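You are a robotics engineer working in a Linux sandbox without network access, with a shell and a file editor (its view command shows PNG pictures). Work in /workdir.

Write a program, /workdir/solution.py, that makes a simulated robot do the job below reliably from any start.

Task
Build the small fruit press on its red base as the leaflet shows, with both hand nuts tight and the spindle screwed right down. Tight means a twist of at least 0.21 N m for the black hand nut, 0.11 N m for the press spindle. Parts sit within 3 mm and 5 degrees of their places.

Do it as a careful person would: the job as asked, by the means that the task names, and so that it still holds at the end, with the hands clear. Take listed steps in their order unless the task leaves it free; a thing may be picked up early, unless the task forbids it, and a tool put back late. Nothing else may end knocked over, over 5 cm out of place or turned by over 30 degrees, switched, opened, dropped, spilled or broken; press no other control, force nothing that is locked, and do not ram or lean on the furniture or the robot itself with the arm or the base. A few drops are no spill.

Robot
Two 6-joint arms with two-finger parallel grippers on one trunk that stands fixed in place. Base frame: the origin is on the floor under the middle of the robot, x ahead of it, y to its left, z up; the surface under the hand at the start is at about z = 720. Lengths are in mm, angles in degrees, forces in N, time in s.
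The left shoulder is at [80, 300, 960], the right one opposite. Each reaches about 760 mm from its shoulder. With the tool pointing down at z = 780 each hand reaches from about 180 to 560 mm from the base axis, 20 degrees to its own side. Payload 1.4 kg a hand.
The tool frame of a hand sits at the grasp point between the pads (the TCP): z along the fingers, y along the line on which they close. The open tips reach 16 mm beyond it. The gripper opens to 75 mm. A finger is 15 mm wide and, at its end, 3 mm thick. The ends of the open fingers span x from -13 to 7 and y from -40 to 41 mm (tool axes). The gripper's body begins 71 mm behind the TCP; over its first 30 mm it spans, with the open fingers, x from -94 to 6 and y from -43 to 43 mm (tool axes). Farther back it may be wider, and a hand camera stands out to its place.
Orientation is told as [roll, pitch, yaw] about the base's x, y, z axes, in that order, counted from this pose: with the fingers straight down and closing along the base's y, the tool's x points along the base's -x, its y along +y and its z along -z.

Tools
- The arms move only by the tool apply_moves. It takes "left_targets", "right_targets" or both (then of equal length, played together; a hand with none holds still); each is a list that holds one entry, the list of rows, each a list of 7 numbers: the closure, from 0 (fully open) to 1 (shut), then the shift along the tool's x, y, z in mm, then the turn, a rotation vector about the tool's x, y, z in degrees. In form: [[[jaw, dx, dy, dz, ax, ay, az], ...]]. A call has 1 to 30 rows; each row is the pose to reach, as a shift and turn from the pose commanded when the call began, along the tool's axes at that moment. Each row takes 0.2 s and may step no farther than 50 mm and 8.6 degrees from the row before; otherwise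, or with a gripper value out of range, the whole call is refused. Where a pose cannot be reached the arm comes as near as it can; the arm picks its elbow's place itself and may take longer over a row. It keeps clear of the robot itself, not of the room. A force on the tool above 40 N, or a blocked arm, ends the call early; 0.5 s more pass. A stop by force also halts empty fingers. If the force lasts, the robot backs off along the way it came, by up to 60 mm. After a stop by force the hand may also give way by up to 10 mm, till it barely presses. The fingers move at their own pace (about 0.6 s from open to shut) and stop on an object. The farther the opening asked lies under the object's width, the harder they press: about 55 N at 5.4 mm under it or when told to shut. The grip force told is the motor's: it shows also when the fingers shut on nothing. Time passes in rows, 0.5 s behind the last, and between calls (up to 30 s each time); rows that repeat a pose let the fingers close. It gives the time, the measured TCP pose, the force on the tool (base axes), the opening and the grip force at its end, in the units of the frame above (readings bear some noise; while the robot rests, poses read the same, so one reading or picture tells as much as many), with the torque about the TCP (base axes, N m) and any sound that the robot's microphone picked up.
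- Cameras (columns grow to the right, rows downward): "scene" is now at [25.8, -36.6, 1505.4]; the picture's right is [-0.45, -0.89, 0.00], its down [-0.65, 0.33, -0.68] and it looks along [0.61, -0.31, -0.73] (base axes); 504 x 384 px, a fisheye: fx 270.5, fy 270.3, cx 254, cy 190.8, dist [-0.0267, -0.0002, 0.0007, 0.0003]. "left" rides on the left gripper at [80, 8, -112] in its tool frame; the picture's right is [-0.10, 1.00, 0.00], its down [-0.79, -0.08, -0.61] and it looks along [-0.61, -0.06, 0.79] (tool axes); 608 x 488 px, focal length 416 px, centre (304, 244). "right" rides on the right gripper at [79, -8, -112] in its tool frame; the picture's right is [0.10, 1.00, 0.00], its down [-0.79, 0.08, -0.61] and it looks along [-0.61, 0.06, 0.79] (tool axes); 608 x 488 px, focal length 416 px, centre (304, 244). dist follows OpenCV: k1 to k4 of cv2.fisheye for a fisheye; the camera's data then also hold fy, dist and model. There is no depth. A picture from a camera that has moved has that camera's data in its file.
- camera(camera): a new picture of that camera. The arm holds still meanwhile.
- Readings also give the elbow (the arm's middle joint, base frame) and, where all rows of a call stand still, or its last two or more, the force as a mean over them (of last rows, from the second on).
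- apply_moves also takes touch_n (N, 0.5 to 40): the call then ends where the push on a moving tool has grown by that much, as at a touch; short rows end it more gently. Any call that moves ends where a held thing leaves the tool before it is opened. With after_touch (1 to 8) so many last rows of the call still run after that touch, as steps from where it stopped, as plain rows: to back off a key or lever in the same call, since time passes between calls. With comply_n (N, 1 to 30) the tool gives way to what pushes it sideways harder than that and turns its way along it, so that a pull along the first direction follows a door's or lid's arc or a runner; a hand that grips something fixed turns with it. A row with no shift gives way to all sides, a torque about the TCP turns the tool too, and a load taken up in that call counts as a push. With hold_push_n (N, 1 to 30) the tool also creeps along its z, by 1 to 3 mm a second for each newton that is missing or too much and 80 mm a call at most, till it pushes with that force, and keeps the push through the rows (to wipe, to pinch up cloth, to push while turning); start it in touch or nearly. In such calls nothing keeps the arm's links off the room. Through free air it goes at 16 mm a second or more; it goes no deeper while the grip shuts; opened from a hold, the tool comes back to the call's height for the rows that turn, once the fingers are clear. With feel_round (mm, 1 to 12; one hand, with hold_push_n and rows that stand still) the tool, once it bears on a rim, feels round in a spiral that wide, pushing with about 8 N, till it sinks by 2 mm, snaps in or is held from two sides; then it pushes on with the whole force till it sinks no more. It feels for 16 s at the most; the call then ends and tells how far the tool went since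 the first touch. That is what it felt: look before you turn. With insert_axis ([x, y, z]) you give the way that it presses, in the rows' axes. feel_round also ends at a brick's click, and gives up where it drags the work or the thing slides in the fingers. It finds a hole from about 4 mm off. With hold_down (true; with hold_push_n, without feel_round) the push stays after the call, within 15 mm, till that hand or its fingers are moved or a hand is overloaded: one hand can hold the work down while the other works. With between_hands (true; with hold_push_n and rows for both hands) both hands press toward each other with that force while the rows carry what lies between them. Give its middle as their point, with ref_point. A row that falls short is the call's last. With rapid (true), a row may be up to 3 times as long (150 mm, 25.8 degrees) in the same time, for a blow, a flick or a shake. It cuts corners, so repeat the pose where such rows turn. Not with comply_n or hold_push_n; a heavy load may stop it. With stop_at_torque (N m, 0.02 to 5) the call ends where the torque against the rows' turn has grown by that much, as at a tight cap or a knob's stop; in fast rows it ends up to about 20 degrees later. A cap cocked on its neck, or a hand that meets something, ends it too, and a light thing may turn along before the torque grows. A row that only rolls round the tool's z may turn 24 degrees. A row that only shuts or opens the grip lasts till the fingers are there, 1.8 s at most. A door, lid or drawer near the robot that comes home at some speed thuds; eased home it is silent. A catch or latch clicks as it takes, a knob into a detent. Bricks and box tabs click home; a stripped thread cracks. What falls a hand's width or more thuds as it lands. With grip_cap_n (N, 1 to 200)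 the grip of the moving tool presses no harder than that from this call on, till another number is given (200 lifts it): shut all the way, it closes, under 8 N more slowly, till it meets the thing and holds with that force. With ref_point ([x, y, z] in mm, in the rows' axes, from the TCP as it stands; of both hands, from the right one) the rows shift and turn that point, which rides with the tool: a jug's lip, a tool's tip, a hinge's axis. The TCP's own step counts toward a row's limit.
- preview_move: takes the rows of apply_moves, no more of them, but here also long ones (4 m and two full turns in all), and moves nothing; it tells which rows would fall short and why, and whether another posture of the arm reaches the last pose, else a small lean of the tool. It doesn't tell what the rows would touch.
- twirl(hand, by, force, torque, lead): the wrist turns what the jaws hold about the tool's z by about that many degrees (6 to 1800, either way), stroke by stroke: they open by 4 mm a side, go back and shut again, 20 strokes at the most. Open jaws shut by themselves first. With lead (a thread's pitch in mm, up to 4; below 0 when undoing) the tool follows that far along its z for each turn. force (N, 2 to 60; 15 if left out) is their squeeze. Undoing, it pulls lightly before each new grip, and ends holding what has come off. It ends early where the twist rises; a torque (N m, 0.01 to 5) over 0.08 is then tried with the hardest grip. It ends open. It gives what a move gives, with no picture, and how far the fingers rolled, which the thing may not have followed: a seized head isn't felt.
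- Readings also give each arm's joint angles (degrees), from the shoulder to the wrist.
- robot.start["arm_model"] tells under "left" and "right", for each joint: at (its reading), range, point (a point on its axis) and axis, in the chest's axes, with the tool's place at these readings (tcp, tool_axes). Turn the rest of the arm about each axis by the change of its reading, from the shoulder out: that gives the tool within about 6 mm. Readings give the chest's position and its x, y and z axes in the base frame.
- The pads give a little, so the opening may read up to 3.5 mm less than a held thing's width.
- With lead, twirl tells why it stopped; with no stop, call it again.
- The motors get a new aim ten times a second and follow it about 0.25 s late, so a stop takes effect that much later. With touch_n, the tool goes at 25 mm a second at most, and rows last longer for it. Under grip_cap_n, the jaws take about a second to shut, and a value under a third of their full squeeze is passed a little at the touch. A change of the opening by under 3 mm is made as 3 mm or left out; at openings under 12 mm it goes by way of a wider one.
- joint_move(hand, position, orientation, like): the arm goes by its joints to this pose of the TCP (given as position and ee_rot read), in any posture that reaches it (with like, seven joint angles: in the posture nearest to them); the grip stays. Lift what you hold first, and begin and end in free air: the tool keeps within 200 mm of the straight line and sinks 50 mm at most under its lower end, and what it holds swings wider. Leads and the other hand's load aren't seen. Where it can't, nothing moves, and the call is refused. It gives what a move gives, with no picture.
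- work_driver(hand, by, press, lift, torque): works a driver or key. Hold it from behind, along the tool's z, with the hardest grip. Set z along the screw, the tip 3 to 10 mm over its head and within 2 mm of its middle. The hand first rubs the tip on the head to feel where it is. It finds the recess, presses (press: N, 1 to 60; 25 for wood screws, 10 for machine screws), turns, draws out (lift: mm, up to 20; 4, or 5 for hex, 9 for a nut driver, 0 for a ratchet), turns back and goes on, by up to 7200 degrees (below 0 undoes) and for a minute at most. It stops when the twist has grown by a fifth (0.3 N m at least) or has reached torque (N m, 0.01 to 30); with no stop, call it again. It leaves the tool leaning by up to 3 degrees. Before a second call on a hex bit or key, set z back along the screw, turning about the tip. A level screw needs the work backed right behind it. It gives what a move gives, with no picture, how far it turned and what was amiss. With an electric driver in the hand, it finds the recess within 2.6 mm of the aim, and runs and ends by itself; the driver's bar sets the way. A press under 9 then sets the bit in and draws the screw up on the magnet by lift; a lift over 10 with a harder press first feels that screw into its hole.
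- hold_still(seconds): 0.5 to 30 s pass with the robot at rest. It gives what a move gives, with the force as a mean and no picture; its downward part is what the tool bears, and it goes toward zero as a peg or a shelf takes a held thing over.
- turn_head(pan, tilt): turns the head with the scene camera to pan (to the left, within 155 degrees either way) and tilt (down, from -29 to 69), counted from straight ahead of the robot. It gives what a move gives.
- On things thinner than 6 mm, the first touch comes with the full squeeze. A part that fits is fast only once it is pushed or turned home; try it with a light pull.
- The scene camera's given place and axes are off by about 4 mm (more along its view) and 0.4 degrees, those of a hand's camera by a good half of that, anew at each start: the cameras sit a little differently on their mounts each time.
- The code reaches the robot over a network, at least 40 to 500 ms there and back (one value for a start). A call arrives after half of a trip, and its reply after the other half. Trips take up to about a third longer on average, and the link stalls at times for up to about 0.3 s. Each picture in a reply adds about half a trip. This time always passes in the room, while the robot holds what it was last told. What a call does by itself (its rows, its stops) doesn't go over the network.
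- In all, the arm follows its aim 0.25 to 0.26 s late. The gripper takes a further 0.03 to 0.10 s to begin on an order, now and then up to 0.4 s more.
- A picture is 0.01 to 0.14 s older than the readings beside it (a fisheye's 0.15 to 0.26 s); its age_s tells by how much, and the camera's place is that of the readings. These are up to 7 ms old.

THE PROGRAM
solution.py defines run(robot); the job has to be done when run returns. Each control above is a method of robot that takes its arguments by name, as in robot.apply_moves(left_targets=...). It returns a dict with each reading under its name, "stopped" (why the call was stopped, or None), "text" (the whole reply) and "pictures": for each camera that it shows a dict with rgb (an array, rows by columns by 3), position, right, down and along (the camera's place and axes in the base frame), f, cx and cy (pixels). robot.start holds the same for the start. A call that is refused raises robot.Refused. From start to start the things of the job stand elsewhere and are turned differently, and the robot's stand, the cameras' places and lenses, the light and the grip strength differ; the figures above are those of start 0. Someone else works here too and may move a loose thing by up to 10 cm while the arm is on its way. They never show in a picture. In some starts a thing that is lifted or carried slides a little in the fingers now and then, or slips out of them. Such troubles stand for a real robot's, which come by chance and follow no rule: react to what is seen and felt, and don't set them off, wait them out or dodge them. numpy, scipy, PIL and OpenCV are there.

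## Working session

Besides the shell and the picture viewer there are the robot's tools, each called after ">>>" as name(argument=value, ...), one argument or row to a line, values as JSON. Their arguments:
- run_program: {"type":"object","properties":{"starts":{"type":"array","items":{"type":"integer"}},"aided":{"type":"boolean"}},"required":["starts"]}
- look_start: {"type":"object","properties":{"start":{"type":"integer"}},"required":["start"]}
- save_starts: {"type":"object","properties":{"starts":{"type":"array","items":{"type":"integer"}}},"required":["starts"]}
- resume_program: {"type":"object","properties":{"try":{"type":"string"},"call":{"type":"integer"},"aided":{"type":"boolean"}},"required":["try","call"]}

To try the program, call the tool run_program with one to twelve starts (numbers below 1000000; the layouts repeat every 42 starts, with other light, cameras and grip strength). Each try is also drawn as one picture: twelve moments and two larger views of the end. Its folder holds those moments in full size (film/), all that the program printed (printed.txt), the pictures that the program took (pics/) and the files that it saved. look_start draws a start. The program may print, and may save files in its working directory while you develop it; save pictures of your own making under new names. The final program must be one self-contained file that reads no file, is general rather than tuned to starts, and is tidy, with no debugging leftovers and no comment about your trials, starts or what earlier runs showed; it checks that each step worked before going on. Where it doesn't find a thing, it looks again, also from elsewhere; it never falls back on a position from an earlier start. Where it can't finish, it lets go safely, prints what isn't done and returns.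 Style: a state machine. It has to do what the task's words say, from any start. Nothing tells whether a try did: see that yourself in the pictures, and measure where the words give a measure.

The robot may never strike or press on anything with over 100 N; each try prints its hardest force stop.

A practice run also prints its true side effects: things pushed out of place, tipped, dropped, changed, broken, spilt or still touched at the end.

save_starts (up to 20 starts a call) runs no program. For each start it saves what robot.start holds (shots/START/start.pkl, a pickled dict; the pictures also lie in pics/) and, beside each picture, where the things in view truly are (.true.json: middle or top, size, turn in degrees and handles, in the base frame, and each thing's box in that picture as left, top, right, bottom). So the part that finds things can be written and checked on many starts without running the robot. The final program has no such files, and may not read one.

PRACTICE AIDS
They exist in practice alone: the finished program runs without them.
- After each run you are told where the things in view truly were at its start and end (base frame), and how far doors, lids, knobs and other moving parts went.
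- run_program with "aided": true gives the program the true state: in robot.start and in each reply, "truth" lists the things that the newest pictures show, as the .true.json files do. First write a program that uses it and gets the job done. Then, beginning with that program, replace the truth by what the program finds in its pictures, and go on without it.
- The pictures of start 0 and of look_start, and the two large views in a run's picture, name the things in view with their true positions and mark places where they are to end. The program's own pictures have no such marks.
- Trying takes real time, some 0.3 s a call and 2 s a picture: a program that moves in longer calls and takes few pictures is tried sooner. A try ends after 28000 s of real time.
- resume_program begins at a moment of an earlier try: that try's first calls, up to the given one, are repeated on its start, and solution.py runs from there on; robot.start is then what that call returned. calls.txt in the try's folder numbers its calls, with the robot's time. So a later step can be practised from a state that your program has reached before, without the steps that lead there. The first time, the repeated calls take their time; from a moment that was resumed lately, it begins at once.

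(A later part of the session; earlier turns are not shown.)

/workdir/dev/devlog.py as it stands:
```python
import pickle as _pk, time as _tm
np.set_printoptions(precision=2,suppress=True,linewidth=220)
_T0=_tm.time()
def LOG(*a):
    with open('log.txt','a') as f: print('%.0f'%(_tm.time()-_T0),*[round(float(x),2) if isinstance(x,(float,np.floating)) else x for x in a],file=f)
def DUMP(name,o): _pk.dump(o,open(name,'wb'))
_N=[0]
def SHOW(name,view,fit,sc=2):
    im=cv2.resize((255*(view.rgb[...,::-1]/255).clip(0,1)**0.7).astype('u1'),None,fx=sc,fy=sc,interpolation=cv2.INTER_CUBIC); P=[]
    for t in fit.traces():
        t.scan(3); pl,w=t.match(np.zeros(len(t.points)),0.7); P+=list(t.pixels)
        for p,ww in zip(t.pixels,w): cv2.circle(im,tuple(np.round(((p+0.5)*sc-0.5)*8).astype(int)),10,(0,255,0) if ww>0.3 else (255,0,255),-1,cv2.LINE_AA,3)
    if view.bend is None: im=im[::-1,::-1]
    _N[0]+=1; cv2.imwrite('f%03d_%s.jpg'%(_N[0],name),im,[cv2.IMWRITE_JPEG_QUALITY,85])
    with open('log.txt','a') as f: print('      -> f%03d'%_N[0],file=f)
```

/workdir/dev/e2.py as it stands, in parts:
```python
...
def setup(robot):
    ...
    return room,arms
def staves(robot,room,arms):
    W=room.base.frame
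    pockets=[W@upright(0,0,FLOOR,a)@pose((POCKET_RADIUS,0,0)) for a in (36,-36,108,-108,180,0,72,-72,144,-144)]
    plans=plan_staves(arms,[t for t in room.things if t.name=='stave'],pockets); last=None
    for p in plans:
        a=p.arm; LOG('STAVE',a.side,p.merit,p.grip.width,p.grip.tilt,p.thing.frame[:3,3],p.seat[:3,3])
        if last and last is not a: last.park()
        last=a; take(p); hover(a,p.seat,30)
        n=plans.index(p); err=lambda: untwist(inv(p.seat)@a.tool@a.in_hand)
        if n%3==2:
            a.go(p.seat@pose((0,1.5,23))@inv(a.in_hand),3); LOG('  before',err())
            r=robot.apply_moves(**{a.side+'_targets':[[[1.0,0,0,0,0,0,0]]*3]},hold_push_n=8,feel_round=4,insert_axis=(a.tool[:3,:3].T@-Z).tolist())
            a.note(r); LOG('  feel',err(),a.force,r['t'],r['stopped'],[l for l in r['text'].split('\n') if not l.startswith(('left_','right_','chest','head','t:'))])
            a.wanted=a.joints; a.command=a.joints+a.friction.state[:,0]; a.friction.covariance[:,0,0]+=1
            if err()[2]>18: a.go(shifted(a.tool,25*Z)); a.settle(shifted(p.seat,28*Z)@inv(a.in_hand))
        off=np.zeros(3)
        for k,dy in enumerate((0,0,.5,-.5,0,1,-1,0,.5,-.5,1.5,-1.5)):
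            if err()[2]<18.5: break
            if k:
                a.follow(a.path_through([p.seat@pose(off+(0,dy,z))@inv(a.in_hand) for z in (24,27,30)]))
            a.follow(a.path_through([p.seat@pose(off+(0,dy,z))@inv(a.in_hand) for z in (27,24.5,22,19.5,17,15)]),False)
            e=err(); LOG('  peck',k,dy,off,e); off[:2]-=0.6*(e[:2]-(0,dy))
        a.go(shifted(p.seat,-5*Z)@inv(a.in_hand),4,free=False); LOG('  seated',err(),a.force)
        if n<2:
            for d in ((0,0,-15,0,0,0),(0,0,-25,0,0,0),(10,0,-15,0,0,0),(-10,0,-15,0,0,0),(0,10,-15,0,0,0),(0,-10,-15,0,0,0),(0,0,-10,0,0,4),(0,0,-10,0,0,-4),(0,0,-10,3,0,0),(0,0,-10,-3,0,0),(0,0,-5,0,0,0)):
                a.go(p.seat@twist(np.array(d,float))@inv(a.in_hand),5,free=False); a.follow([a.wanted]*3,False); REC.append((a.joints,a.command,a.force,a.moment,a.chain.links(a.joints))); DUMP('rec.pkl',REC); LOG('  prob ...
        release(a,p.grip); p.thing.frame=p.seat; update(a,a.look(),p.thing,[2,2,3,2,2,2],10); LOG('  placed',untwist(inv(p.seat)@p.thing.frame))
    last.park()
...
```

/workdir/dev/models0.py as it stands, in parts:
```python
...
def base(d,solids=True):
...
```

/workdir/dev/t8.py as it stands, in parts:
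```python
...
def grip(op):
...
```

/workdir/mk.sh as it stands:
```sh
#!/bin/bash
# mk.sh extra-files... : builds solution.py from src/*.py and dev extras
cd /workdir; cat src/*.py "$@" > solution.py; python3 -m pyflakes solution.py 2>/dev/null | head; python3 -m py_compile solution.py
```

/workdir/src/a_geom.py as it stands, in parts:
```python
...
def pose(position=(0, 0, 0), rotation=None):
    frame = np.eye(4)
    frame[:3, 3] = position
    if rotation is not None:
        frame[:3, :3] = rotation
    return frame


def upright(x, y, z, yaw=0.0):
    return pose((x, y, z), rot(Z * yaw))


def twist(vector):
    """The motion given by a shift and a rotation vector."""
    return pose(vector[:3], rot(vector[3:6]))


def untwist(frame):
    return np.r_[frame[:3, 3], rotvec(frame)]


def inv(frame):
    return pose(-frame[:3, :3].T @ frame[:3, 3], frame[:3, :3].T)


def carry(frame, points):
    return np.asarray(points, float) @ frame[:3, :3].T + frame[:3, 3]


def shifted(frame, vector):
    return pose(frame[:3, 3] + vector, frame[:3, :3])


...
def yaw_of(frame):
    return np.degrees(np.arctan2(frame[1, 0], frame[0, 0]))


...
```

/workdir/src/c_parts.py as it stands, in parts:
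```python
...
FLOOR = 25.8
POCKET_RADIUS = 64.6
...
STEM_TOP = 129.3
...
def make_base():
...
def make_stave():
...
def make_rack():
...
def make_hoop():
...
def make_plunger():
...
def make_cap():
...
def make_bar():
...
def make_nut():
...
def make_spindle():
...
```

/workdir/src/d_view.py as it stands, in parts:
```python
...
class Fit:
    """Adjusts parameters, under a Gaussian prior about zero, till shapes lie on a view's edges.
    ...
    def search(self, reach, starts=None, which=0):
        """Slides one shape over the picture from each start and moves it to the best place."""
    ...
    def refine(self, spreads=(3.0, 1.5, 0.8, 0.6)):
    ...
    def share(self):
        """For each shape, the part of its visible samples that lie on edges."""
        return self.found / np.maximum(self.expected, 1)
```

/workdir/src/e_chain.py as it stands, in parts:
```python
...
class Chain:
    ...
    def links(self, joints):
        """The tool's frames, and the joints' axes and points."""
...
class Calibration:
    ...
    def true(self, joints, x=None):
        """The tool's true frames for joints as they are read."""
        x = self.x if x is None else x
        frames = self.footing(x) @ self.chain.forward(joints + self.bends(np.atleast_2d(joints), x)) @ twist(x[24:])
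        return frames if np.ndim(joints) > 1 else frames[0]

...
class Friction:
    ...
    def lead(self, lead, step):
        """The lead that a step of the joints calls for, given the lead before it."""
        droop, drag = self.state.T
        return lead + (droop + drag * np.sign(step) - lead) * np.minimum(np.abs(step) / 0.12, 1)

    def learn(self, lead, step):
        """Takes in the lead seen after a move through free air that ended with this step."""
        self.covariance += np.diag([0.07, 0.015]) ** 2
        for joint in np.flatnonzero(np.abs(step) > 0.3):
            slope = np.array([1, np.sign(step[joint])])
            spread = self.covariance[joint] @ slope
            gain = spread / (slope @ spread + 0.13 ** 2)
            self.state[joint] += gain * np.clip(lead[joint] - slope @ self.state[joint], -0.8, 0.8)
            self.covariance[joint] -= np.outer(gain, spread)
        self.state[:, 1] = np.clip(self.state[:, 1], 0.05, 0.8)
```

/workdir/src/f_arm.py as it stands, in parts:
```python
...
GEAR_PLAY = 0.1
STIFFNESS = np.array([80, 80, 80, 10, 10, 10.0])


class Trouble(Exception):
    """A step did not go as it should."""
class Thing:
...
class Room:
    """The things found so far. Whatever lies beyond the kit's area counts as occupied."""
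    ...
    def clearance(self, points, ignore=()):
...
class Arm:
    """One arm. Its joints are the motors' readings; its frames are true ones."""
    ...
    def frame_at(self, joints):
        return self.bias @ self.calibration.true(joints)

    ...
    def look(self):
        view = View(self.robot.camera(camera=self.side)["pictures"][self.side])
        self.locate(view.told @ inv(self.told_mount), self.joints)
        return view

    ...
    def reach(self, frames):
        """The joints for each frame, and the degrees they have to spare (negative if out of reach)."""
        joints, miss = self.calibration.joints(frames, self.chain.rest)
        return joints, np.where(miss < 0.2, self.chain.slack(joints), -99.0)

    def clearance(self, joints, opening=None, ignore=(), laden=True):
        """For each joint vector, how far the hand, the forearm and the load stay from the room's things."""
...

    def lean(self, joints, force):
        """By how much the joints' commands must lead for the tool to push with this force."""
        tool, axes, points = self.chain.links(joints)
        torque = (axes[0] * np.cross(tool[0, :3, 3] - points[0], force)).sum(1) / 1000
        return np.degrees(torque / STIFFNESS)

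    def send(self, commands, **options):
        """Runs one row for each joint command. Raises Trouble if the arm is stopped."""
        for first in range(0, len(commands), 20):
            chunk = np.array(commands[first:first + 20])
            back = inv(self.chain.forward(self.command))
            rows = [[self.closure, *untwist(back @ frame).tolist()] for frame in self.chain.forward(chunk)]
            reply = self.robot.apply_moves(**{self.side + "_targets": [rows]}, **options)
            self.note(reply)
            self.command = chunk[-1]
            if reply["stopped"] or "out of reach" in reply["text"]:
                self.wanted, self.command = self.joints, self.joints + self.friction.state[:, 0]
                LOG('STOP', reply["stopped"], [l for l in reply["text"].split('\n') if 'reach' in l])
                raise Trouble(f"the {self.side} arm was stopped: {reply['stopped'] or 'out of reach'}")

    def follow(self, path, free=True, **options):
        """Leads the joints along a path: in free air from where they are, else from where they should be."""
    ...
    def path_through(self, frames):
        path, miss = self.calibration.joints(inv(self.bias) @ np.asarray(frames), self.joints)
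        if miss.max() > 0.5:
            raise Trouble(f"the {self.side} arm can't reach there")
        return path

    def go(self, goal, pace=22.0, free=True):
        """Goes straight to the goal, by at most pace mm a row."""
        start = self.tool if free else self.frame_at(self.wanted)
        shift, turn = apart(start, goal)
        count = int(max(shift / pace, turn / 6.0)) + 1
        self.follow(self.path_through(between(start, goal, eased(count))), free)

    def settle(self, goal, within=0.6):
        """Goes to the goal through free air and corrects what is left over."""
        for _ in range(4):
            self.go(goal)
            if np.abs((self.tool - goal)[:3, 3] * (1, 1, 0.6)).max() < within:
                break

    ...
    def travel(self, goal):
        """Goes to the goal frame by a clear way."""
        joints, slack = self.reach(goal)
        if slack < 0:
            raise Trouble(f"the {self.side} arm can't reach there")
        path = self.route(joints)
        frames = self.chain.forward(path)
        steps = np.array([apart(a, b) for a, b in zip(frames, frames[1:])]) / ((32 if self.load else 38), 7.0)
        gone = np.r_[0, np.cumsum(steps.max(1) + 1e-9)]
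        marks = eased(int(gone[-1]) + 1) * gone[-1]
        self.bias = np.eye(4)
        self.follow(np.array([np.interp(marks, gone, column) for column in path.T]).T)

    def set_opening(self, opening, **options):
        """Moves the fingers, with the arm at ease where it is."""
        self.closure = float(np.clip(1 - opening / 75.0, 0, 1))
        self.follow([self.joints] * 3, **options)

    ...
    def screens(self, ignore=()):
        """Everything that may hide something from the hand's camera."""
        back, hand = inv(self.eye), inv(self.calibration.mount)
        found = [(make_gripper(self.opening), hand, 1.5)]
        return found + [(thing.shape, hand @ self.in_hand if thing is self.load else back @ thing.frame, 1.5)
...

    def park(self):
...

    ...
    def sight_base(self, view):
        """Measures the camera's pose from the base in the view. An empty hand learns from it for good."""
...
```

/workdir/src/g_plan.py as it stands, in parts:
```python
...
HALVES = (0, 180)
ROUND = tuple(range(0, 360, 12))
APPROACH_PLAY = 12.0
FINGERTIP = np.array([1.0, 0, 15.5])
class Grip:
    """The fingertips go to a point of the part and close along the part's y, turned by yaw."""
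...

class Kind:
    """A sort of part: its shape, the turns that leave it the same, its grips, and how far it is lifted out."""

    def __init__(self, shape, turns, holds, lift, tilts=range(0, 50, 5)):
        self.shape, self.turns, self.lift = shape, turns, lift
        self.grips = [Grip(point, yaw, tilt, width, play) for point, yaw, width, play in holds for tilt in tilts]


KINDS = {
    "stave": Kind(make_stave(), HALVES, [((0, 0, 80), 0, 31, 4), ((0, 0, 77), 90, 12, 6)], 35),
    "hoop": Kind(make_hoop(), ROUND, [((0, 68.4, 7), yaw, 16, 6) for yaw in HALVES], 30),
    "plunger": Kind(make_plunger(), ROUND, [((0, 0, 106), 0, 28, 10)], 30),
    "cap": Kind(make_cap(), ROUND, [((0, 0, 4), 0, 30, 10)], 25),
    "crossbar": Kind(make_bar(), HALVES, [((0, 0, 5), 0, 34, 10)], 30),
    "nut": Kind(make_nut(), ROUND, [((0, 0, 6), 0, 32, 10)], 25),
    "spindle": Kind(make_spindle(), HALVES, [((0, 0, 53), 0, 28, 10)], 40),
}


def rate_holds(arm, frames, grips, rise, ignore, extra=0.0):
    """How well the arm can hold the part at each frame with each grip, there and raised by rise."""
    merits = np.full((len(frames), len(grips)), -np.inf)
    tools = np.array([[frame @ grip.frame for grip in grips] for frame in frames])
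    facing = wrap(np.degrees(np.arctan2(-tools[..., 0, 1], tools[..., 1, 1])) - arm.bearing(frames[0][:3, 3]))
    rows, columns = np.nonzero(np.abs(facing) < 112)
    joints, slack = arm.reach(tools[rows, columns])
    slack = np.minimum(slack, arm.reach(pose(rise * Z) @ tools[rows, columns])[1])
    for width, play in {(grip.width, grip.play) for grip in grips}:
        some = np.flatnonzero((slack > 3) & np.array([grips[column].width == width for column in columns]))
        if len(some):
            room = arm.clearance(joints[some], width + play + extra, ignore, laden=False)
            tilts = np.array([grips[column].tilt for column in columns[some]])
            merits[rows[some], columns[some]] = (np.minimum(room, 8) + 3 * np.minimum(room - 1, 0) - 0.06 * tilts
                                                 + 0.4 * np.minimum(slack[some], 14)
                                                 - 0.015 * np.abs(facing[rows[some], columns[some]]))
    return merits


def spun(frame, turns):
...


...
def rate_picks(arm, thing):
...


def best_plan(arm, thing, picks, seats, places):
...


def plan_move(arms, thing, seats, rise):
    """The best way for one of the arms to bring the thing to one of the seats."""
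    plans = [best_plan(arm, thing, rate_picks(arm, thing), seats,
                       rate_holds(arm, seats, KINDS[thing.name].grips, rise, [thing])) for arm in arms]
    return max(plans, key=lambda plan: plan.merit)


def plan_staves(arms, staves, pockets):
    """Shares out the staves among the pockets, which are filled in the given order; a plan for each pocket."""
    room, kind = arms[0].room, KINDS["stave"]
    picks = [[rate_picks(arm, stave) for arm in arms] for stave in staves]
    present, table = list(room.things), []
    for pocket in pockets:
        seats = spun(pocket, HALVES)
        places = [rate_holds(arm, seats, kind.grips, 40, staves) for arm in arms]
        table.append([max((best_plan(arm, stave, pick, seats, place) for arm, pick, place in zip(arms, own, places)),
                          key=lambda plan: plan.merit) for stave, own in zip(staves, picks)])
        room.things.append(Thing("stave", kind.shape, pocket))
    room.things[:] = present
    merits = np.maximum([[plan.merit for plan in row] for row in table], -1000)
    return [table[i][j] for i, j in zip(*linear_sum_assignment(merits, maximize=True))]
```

View /workdir/dev/m.png

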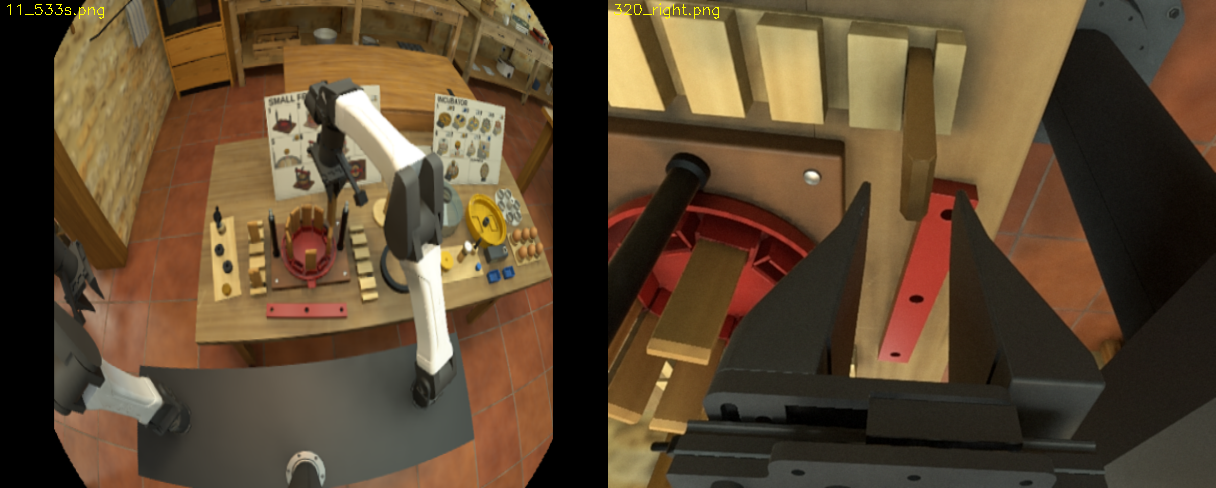

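```bash
cd /workdir; cat dev/u7.py; echo; cat dev/u6.py; ls shots/3 shots/3/pics; python3 - <<'E'
import json,pickle
s=pickle.load(open('shots/3/start.pkl','rb')); print(s.keys()); print(s['arm_model']['left']['range'])
t=json.load(open('shots/3/pics/000_scene.true.json')); print(json.dumps(t)[:1500])
E
```

```text
from core import *
R=pickle.load(open('../runs/013_start0/rec.pkl','rb')); T=[];D=[]
for q,c,F,M,(tool,ax,pt) in R:
    T.append((ax[0]*(np.cross(tool[0,:3,3]-pt[0],F)/1000+M)).sum(1)); D.append(np.radians(c-q))
T=np.array(T);D=np.array(D)
for j in range(6):
    A=np.c_[D[:,j],np.ones(len(D))]; k=np.linalg.lstsq(A,-T[:,j],rcond=None)[0]; print(j,k,np.std(A@k+T[:,j]),np.ptp(T[:,j]))

from core import *
import json,time
class R: start=pickle.load(open('../shots/0/start.pkl','rb'))
W=upright(478,-59,720); room=Room(Thing('base',make_base(),W)); room.far=720; room.right=-480
arms={s:Arm(R,s,room) for s in ('left','right')}
K=KINDS['stave']; seats=[W@upright(0,0,FLOOR,36*k)@pose((POCKET_RADIUS,0,0)) for k in range(10)]
def show(m): return ' '.join('%4.0f'%v if np.isfinite(v) else '   .' for v in m)
print('tilts                '+show([g.tilt for g in K.grips]))
for nb in (0,1):
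  for k in range(10):
    room.things=room.things[:2]+([Thing('stave',K.shape,seats[j]) for j in range(10) if j!=k] if nb else [])
    for s,a in arms.items():
        m=rate_holds(a,spun(seats[k],HALVES),K.grips,[40],()).max(0)
        if np.isfinite(m).any(): print('nb',nb,'pocket %4d %5s'%(wrap(36*k),s),show(m))
room.things=room.things[:2]
for s,y in (('left',120),('right',-238)):
    for x in (325,425,500,560,630): print('rack %5s %4d     '%(s,x),show(rate_holds(arms[s],spun(upright(x,y,728),HALVES),K.grips,[35],()).max(0)))
shots/3:
pics
start.pkl

shots/3/pics:
000_left.json
000_left.png
000_left.true.json
000_right.json
000_right.png
000_right.true.json
000_scene.json
000_scene.png
000_scene.true.json
dict_keys(['stopped', 'text', 't', 'left_position', 'left_ee_rot', 'left_wrist_force', 'left_moment', 'left_opening', 'left_grip_force', 'left_joint angles', 'left_elbow', 'right_position', 'right_ee_rot', 'right_wrist_force', 'right_moment', 'right_opening', 'right_grip_force', 'right_joint angles', 'right_elbow', 'chest position', 'chest axes', 'head pan, tilt', 'pictures', 'arm_model'])
[[-148.0, 173.0], [-88.0, 118.0], [0.0, 0.0], [2.0, 175.0], [-88.0, 88.0], [2.0, 178.0], [-118.0, 118.0]]
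{"time_s": 0.0, "things": [{"name": "brass thrust cap", "centre": [393.0, 238.0, 733.0], "size": [30.0, 30.0, 14.0], "yaw": -95.0, "tilt": 0, "foot_top_z": [726.0, 740.0], "box": [141, 276, 153, 287]}, {"name": "oak stave", "centre": [374.0, 132.0, 778.0], "size": [12.0, 31.0, 100.0], "yaw": -6.0, "tilt": 0, "foot_top_z": [728.0, 828.0], "box": [166, 266, 184, 283]}, {"name": "oak stave", "centre": [417.0, 128.0, 778.0], "size": [12.0, 31.0, 100.0], "yaw": -6.0, "tilt": 0, "foot_top_z": [728.0, 828.0], "box": [166, 253, 184, 270]}, {"name": "iron hoop", "centre": [362.0, -383.0, 730.0], "size": [153.0, 153.0, 20.0], "yaw": -94.0, "tilt": 0, "foot_top_z": [720.0, 740.0], "box": [312, 227, 360, 273]}, {"name": "oak stave", "centre": [460.0, 123.0, 778.0], "size": [12.0, 31.0, 100.0], "yaw": -6.0, "tilt": 0, "foot_top_z": [728.0, 828.0], "box": [167, 241, 184, 257]}, {"name": "oak stave", "centre": [503.0, 119.0, 778.0], "size": [12.0, 31.0, 100.0], "yaw": -6.0, "tilt": 0, "foot_top_z": [728.0, 828.0], "box": [168, 229, 184, 246]}, {"name": "wooden plunger", "centre": [601.0, -371.0, 789.0], "size": [104.0, 104.0, 139.0], "yaw": -116.0, "tilt": 0, "foot_top_z": [720.0, 859.0], "box": [295, 171, 322, 208]}, {"name": "oak stave", "centre": [502.0, -238.0, 778.0], "size": [12.0, 31.0, 100.0], "yaw": 8.0, "tilt": 0, "foot_top_z": [728.0, 828.0], "box": [278, 205, 290, 226]}, {"name": "oak stave", "centre": [544.0, -232.0, 778.0], "size": [12.0, 31.0, 100.0], "yaw": 8.0, "tilt": 0, "
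```

```bash
cd /workdir; python3 - <<'E'
import re
p='src/f_arm.py'; s=open(p).read()
s=s.replace('''    def lean(self, joints, force):
        """By how much the joints' commands must lead for the tool to push with this force."""
        tool, axes, points = self.chain.links(joints)
        torque = (axes[0] * np.cross(tool[0, :3, 3] - points[0], force)).sum(1) / 1000
        return np.degrees(torque / STIFFNESS)
''','''    def column(self, frame, lowest=0.0):
        """Of the frames straight over this one, the lowest that is well clear of the room, else the best in reach."""
        rises = lowest + np.arange(0, 150, 10.0)
        frames = np.array([shifted(frame, rise * Z) for rise in rises])
        joints, slack = self.reach(frames)
        count = max(np.cumprod(slack > -6).sum(), 1)
        room, rises = self.clearance(joints[:count]), rises[:count]
        return frames[np.where(room >= 25, 1000 - rises, room + 0.08 * rises).argmax()]
''')
s=s.replace('''STIFFNESS = np.array([80, 80, 80, 10, 10, 10.0])
''','')
s=s.replace('''        if slack < 0:
            raise Trouble(f"the {self.side} arm can't reach there")
        path = self.route''','''        if slack < -8:
            raise Trouble(f"the {self.side} arm can't reach there")
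        path = self.route''')
s=s.replace('''                self.wanted, self.command = self.joints, self.joints + self.friction.state[:, 0]
''','''                self.wanted, self.command = self.joints, self.joints + self.friction.state[:, 0]
                self.friction.covariance[:, 0, 0] += 1
''')
open(p,'w').write(s)
p='src/e_chain.py'; s=open(p).read()
s=s.replace("np.flatnonzero(np.abs(step) > 0.3)","np.flatnonzero(np.abs(step) > 0.15)")
s=s.replace("np.clip(lead[joint] - slope @ self.state[joint], -0.8, 0.8)","np.clip(lead[joint] - slope @ self.state[joint], -1.2, 1.2)")
open(p,'w').write(s)
p='src/g_plan.py'; s=open(p).read()
a=s.index('class Kind:'); b=s.index('def rate_holds')
s=s[:a]+'''class Kind:
    """A sort of part: its shape, the turns that leave it the same, and its grips.

    It is lifted straight by lift where it is taken, and lowered straight by drop to its seat.
    If it misses the seat's opening by more than play, it comes to rest rim above the seat.
    """

    def __init__(self, shape, turns, holds, lift, drop, rim, play):
        self.shape, self.turns, self.lift, self.drop, self.rim, self.play = shape, turns, lift, drop, rim, play
        self.grips = [Grip(point, yaw, tilt, width, slack) for point, yaw, width, slack in holds
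                      for tilt in range(0, 55, 5)]


KINDS = {
    "stave": Kind(make_stave(), HALVES, [((0, 0, 84), 0, 31, 4), ((0, 0, 78), 90, 12, 6)], 70, 100, 21.5, (1.4, 0.3)),
    "hoop": Kind(make_hoop(), ROUND, [((0, 68.6, 11), yaw, 16, 6) for yaw in HALVES], 30, 40, 13, (2.5, 2.5)),
    "plunger": Kind(make_plunger(), ROUND, [((0, 0, 108), 0, 28, 10)], 30, 115, 23, (2, 2)),
    "cap": Kind(make_cap(), ROUND, [((0, 0, 4), 0, 30, 10)], 25, 25, 9.7, (1, 1)),
    "crossbar": Kind(make_bar(), HALVES, [((0, 0, 5), 0, 34, 10)], 30, 40, 26.4, (0.5, 0.5)),
    "nut": Kind(make_nut(), ROUND, [((0, 0, 7), 0, 32, 10)], 25, 25, 8.4, (0.5, 0.5)),
    "spindle": Kind(make_spindle(), HALVES, [((0, 0, 55), 0, 28, 10)], 40, 40, 24.5, (0.5, 0.5)),
}


'''+s[b:]
s=s.replace("slack = np.minimum(slack, arm.reach(pose(rise * Z) @ tools[rows, columns])[1])","slack = np.minimum(slack, arm.reach(pose(rise * Z) @ tools[rows, columns])[1] + 6)")
s=s.replace('''def plan_move(arms, thing, seats, rise):
    """The best way for one of the arms to bring the thing to one of the seats."""
    plans = [best_plan(arm, thing, rate_picks(arm, thing), seats,
                       rate_holds(arm, seats, KINDS[thing.name].grips, rise, [thing])) for arm in arms]''','''def plan_move(arms, thing, seats):
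    """The best way for one of the arms to bring the thing to one of the seats."""
    kind = KINDS[thing.name]
    plans = [best_plan(arm, thing, rate_picks(arm, thing), seats,
                       rate_holds(arm, seats, kind.grips, kind.drop, [thing])) for arm in arms]''')
s=s.replace("rate_holds(arm, seats, kind.grips, 40, staves)","rate_holds(arm, seats, kind.grips, kind.drop, staves)")
open(p,'w').write(s)
E
cat > dev/lay.py <<'E'
from core import *
import json,time
KIND={'oak stave':'stave','iron hoop':'hoop','wooden plunger':'plunger','brass thrust cap':'cap','black hand nut':'nut','red crossbar':'crossbar','press spindle':'spindle'}
def truth_of(n):
    T=[]
    for c in ('scene','left','right'):
        for t in json.load(open(f'/workdir/shots/{n}/pics/000_{c}.true.json'))['things']:
            if not any(u['name']==t['name'] and u['centre']==t['centre'] for u in T): T.append(t)
    return T
def layout(n):
    class R: start=pickle.load(open(f'/workdir/shots/{n}/start.pkl','rb'))
    W=upright(475,-59,720); room=Room(Thing('base',make_base(),W)); room.far=720; room.right=-480
    arms=[Arm(R,s,room) for s in ('left','right')]
    for t in truth_of(n):
        if t['name'] in KIND:
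            k=KIND[t['name']]; room.things.append(Thing(k,KINDS[k].shape,upright(*t['centre'][:2],t['foot_top_z'][0],t['yaw']+90*(k=='spindle'))))
    for sg in (1,-1):
        st=[t for t in room.things if t.name=='stave' and sg*t.frame[1,3]>0]
        if st: room.things.append(Thing('rack',make_rack(),upright(*np.mean([t.frame[:2,3] for t in st],0),720,yaw_of(st[0].frame))))
    return room,arms
E
cat > dev/u8.py <<'E'
from lay import *
for n in range(0,40,3):
    room,arms=layout(n); W=room.base.frame; st=[t for t in room.things if t.name=='stave']
    if len(st)<10: print(n,'only',len(st)); continue
    pockets=[W@upright(0,0,FLOOR,a)@pose((POCKET_RADIUS,0,0)) for a in (36,-36,108,-108,180,0,72,-72,144,-144)]
    t=time.time(); P=plan_staves(arms,st,pockets)
    print(n,'%.1f'%(time.time()-t),' '.join('%s%s%d:%.0f'%(p.arm.side[0],'W' if p.grip.width>20 else 'T',p.grip.tilt,p.merit) for p in P))
E
cd dev; python3 u8.py
```

```text
0 1.5 rW30:23 lW40:22 rW35:21 rW5:25 rW5:26 rW25:17 rW25:17 rT10:19 rT20:22 lT25:21
3 1.5 rW30:24 lW40:22 rT35:22 rW5:26 lW20:24 rW25:17 rW25:17 rT10:18 rT20:22 lT25:21
6 1.5 rW25:24 lW40:22 lT35:21 rW5:25 lW20:24 rW25:17 rW25:17 rT10:19 rT25:21 lT25:21
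9 1.5 rW35:22 lW40:22 rT35:22 rW5:25 rW5:26 rW25:17 rW25:17 rT10:19 rT20:22 lT25:21
12 1.5 rW30:23 lW40:22 lT35:21 rW5:25 rW5:26 rW25:17 rW25:17 rT10:19 rT20:22 lT25:21
15 1.6 rW25:24 lW40:22 rT35:22 rW5:25 lW20:24 rW25:17 rW25:17 rT10:19 rT25:21 lT25:21
18 1.6 rW25:24 lW40:22 rT35:22 rW5:26 rW5:26 rW25:17 rW25:16 rT10:19 rT20:22 lT25:21
21 1.5 rW25:23 lW40:22 rW35:21 rW5:25 rW5:26 rW25:17 rW25:17 rT10:19 rT20:22 lT25:21
24 1.4 rW30:23 lW40:22 lT35:21 rW5:26 rW5:26 rW25:17 rW25:17 rT10:19 rT20:22 lT25:21
27 1.5 rW35:22 lW40:22 lT35:21 rW5:25 rW5:26 rW25:17 rW25:17 rT10:19 rT25:21 lT25:21
30 1.5 rW25:24 lW40:22 rT35:22 rW5:26 lW20:24 rW25:17 rW25:17 rT10:19 rT20:22 lT25:21
33 1.5 rW25:24 lW40:22 rT35:22 rW5:25 lW20:24 rW25:17 rW25:17 rT10:19 rT20:22 lT25:21
36 1.5 rW25:24 lW40:22 rT35:22 rW5:26 lW20:24 rW25:17 rW25:17 rT10:19 lW15:19 lT25:21
39 1.5 rW25:24 lW40:22 lT35:21 rW5:25 lW20:24 rW25:17 rW25:17 rT10:19 rT25:21 lT25:21
```

```bash
cd /workdir; cat > src/h_hand.py <<'E'
# ---------------------------------------------------------------- taking and placing

def fit_thing(arm, view, thing, sigma, reach=0):
    """Fits a thing that stands in the room; reach is how many pixels from its known place it is sought."""
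    placed = inv(arm.eye) @ thing.frame
    fit = Fit(view, [thing.shape], lambda x: [placed @ twist(x)], sigma, arm.screens([thing]))
    if reach:
        fit.search(reach)
        fit.refine((3, 2))
    fit.refine()
    LOG('  fit', thing.name, fit.x, fit.found, fit.share)
    SHOW(thing.name, view, fit)
    return fit


def update(arm, view, thing, sigma, reach=0):
    fit = fit_thing(arm, view, thing, sigma, reach)
    if fit.found[0] < 15 or fit.share[0] < 0.65:
        raise Trouble(f"the {thing.name} is not where it was")
    thing.frame = thing.frame @ twist(fit.x)


def look_at_load(arm, view):
    """Measures how the load lies in the hand."""
    hand, held = inv(arm.calibration.mount), arm.in_hand
    fit = Fit(view, [arm.load.shape], lambda x: [hand @ twist(x) @ held], [2, 0.7, 2, 1.5, 2, 1.5], arm.screens([arm.load]))
    fit.refine((5, 3, 2, 1.2, 0.8, 0.6))
    LOG('  load', arm.load.name, fit.x, fit.found, fit.share, 'sd', np.sqrt(np.diag(fit.covariance)), 'op', arm.opening)
    SHOW('load', view, fit)
    arm.in_hand = twist(fit.x) @ held


def take(plan):
    arm, thing, grip = plan.arm, plan.thing, plan.grip
    thing.frame = thing.frame @ upright(0, 0, 0, plan.turn)
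    arm.set_opening(grip.width + grip.play + APPROACH_PLAY)
    backs = np.array([thing.frame @ grip.frame @ pose((0, 0, -back)) for back in (110, 90, 70, 50)])
    joints, slack = arm.reach(backs)
    arm.travel(backs[((slack > 2) & (arm.clearance(joints) > 8)).argmax()])
    update(arm, arm.look(), thing, [10, 10, 1.5, 0.7, 0.7, 3], 25)
    arm.go(thing.frame @ grip.frame @ pose((0, 0, -38)))
    update(arm, arm.look(), thing, [2, 2, 1, 0.5, 0.5, 1])
    arm.settle(thing.frame @ grip.frame, 1.0, 12)
    held = inv(arm.tool) @ thing.frame
    LOG('  grasp err', untwist(inv(thing.frame @ grip.frame) @ arm.tool))
    arm.set_opening(0)
    LOG('  opening', arm.opening)
    arm.load, arm.in_hand = thing, shifted(held, -Y * carry(held, carry(grip.frame, FINGERTIP))[1])
    arm.go(arm.column(arm.tool, 30), 10)
    LOG('  lifted', arm.tool[:3, 3], arm.opening, arm.force)


def offset_from(arm, seat):
    """Where the load is, in its seat's axes."""
    return untwist(inv(seat) @ arm.tool @ arm.in_hand)


def holding_at(arm, seat, offset):
    return seat @ pose(offset) @ inv(arm.in_hand)


def hover(arm, seat, height):
    """Brings the load to this height over its seat, and lines it up by the camera."""
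    low = holding_at(arm, seat, height * Z)
    top = arm.column(low, 6)
    arm.travel(top)
    rise = height + top[2, 3] - low[2, 3]
    while True:
        view = arm.look()
        look_at_load(arm, view)
        arm.sight_base(view)
        LOG('  hover', rise, offset_from(arm, seat))
        if rise < height + 25:
            break
        arm.settle(holding_at(arm, seat, rise * Z), 1.2)
        rise = height + 6
        arm.go(holding_at(arm, seat, rise * Z), 7)


class Opening:
    """Where an opening may lie about its supposed place, given the landings that missed it."""

    MARKS = np.linspace(-4, 4, 41)

    def __init__(self, play):
        self.play = play
        self.odds = (1 + self.MARKS[:, None] ** 2 + self.MARKS ** 2) ** -2.5

    def hits(self, places, axis, blur):
        return 1 / (1 + np.exp((np.abs(np.subtract.outer(places, self.MARKS)) - self.play[axis]) / blur))

    def aim(self):
        chance = self.hits(self.MARKS, 0, 0.3) @ self.odds @ self.hits(self.MARKS, 1, 0.3)
        return self.MARKS[list(np.unravel_index(chance.argmax(), chance.shape))]

    def missed(self, place):
        self.odds *= 1 - 0.8 * np.outer(self.hits(place[0], 0, 0.1), self.hits(place[1], 1, 0.1))


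def peck(arm, seat, place, rim):
    """Lifts the load just clear of the rim and sets it down lightly at this place.

    Every joint comes from the same side each time, so that its friction takes the same toll.
    """
    heights = rim + np.array([3, 6, 9, 9, 7.5, 5.5, 3, 0.5, -2, -4.5, -6.5])
    path = arm.path_through([holding_at(arm, seat, (*place, height)) for height in heights])
    motion = path[7] - path[3]
    detour = np.where(motion < -0.04, 1, -1) * np.maximum(0.3 - np.abs(motion), 0)
    arm.follow(path + np.outer([0, 0.5, 1, 1, 0.6, 0.25, 0, 0, 0, 0, 0], detour), free=False)
    return offset_from(arm, seat)


def insert(arm, seat):
    """Tries the load on its seat's opening till it sinks in."""
    kind = KINDS[arm.load.name]
    opening, correction = Opening(kind.play), np.zeros(2)
    for _ in range(30):
        aim = opening.aim()
        landing = peck(arm, seat, aim + correction, kind.rim)
        LOG('  peck', aim, correction, landing, arm.force)
        if landing[2] < kind.rim - 3.5:
            return
        opening.missed(landing)
        correction += 0.7 * np.clip(aim - landing[:2], -3, 3)
    raise Trouble(f"the {arm.load.name} does not go in")


def press(arm, seat, depth=6.0):
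    """Lowers the load, as it lies, till it bears on its seat."""
    start = arm.frame_at(arm.wanted)
    arm.go(shifted(start, -Z * (depth + (inv(seat) @ start @ arm.in_hand)[2, 3])), 4, free=False)
    LOG('  seated', offset_from(arm, seat), arm.force)


def release(arm, grip):
    thing = arm.load
    thing.frame = arm.tool @ arm.in_hand
    arm.load = None
    arm.set_opening(grip.width + grip.play)
    arm.go(arm.tool @ pose((0, 0, -45)), 10)


E
python3 - <<'E'
p='/workdir/src/f_arm.py'; s=open(p).read()
s=s.replace('''    def settle(self, goal, within=0.6):
        """Goes to the goal through free air and corrects what is left over."""
        for _ in range(4):
            self.go(goal)''','''    def settle(self, goal, within=0.6, pace=22.0):
        """Goes to the goal through free air and corrects what is left over."""
        for _ in range(4):
            self.go(goal, pace)''')
open(p,'w').write(s)
E
cat >> dev/devlog.py <<'E'
import io as _io, base64 as _b64
class Counting:
    def __init__(s,r,n=0): s.r=r; s.n=n; s.start=r.start; s.Refused=r.Refused; s.truth=[]; s.t=0
    def __getattr__(s,k):
        v=getattr(s.r,k)
        def f(**kw):
            s.n+=1; out=v(**kw); s.last=out; s.t=out.get('t',s.t)
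            if out.get('truth'): s.truth=out['truth']
            for l in out['text'].split('\n'):
                if any(w in l for w in ('sound','heard','thud','crack','click','left the','slip')): LOG('  TEXT',s.n,l[:200])
            return out
        return f
def SAVE(name,robot,state):
    G=globals()
    class P(_pk.Pickler):
        def persistent_id(s,o):
            if o is robot: return 'robot'
            if isinstance(o,type) and G.get(o.__name__) is o and o.__module__==Thing.__module__: return 'c:'+o.__name__
            for k,v in KINDS.items():
                if o is v.shape: return 's:'+k
    with open(name+'.pkl','wb') as f: _pk.dump(robot.n,f); P(f).dump(state)
    LOG('CHECKPOINT',name,'call',robot.n,'t',robot.t)
def LOAD(path,robot):
    G=globals()
    class U(_pk.Unpickler):
        def persistent_load(s,k): return robot if k=='robot' else G[k[2:]] if k[0]=='c' else KINDS[k[2:]].shape
    with open(path,'rb') as f: robot.n=_pk.load(f); return U(f).load()
def TRUE(robot,word):
    LOG('  TRUTH',[(t['name'][-6:],t['centre'],t['foot_top_z'],t['yaw'],t['tilt']) for t in robot.truth if word in t['name']])
E
python3 - <<'E'
s=open('/workdir/dev/e2.py').read()
open('/workdir/dev/setup.py','w').write(s[s.index('KIND='):s.index('def staves')])
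E
cat > dev/e3.py <<'E'
def move(robot,arms,p):
    a=p.arm; LOG('MOVE',p.thing.name,a.side,p.merit,p.grip.width,p.grip.tilt,p.thing.frame[:3,3],p.seat[:3,3],'t',robot.t)
    for b in arms:
        if b is not a and abs(b.tool[1,3])<450: b.park()
    take(p); hover(a,p.seat,KINDS[p.thing.name].rim+6); insert(a,p.seat); press(a,p.seat)
    release(a,p.grip); p.thing.frame=p.seat; fit=fit_thing(a,a.look(),p.thing,[2,2,3,2,2,2],10)
def named(room,n): return [t for t in room.things if t.name==n]
def run(robot):
    robot=Counting(robot)
    room,arms=setup(robot); W=room.base.frame; SAVE('cal',robot,(room,arms))
    pockets=[W@upright(0,0,FLOOR,a)@pose((POCKET_RADIUS,0,0)) for a in (36,-36,108,-108,180,0,72,-72,144,-144)]
    for p in plan_staves(arms,named(room,'stave'),pockets): move(robot,arms,p)
    SAVE('staves',robot,(room,arms))
    move(robot,arms,plan_move(arms,named(room,'hoop')[0],spun(W@pose((0,0,110.8)),range(0,360,36)))); TRUE(robot,'hoop'); SAVE('hoop',robot,(room,arms))
    move(robot,arms,plan_move(arms,named(room,'plunger')[0],spun(W@pose((0,0,FLOOR)),ROUND))); TRUE(robot,'plunger'); SAVE('plunger',robot,(room,arms))
    move(robot,arms,plan_move(arms,named(room,'cap')[0],spun(W@pose((0,0,FLOOR+STEM_TOP)),ROUND))); TRUE(robot,'cap'); SAVE('cap',robot,(room,arms))
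E
./mk.sh dev/devlog.py dev/setup.py dev/e3.py
```

```text
(no output)
```

>>> run_program(
  starts=[0],
  aided=true,
)

```text
start 0: the program crashed; ended at 546 s after 239 calls; force stops 0; side effects: berry stave9 is still touched; picture: runs/014_start0/film.png
truly, at the start (base frame, mm): brass thrust cap middle [391.0, 213.0, 733.0], turned -81.0 degrees; oak stave middle [388.0, 108.0, 778.0], turned 3.0 degrees; oak stave middle [431.0, 110.0, 778.0], turned 3.0 degrees; iron hoop middle [404.0, -368.0, 730.0], turned -100.0 degrees; oak stave middle [474.0, 112.0, 778.0], turned 3.0 degrees; oak stave middle [517.0, 114.0, 778.0], turned 3.0 degrees; wooden plunger middle [575.0, -355.0, 789.0], turned -92.0 degrees; oak stave middle [383.0, -233.0, 778.0], turned 1.0 degrees; oak stave middle [426.0, -232.0, 778.0], turned 1.0 degrees; oak stave middle [560.0, 116.0, 778.0], turned 3.0 degrees; oak stave middle [469.0, -231.0, 778.0], turned 1.0 degrees; oak stave middle [512.0, -230.0, 778.0], turned 1.0 degrees; oak stave middle [340.0, -234.0, 778.0], turned 1.0 degrees; red crossbar middle [316.0, -37.0, 729.0], turned -95.0 degrees; black hand nut middle [452.0, 211.0, 736.0], turned -81.0 degrees; black hand nut middle [505.0, 244.0, 736.0], turned -81.0 degrees
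truly, at the end (base frame, mm): brass thrust cap middle [391.0, 213.0, 733.0], turned -81.0 degrees; oak stave middle [388.0, 108.0, 778.0], turned 3.0 degrees; oak stave middle [539.0, -58.0, 796.0], turned 0.0 degrees; iron hoop middle [404.0, -368.0, 730.0], turned -100.0 degrees; oak stave middle [455.0, 3.0, 796.0], turned 108.0 degrees; oak stave middle [517.0, 114.0, 778.0], turned 3.0 degrees; wooden plunger middle [575.0, -355.0, 789.0], turned -92.0 degrees; oak stave middle [527.0, -21.0, 796.0], turned 36.0 degrees; oak stave middle [455.0, -119.0, 796.0], turned 72.0 degrees; oak stave middle [527.0, -95.0, 796.0], turned -36.0 degrees; oak stave middle [494.0, 3.0, 818.0], turned 72.0 degrees; oak stave middle [411.0, -58.0, 796.0], turned 0.0 degrees; oak stave middle [339.0, -234.0, 778.0], turned 1.0 degrees; red crossbar middle [316.0, -37.0, 729.0], turned -95.0 degrees; black hand nut middle [452.0, 211.0, 736.0], turned -81.0 degrees; black hand nut middle [505.0, 244.0, 736.0], turned -81.0 degrees
Traceback (most recent call last):
  File "solution.py", line 1355, in run
    for p in plan_staves(arms,named(room,'stave'),pockets): move(robot,arms,p)
                                                            ~~~~^^^^^^^^^^^^^^
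  File "solution.py", line 1348, in move
    take(p); hover(a,p.seat,KINDS[p.thing.name].rim+6); insert(a,p.seat); press(a,p.seat)
                                                        ~~~~~~^^^^^^^^^^
  File "solution.py", line 1264, in insert
    raise Trouble(f"the {arm.load.name} does not go in")
<run_path>.Trouble: the stave does not go in
```

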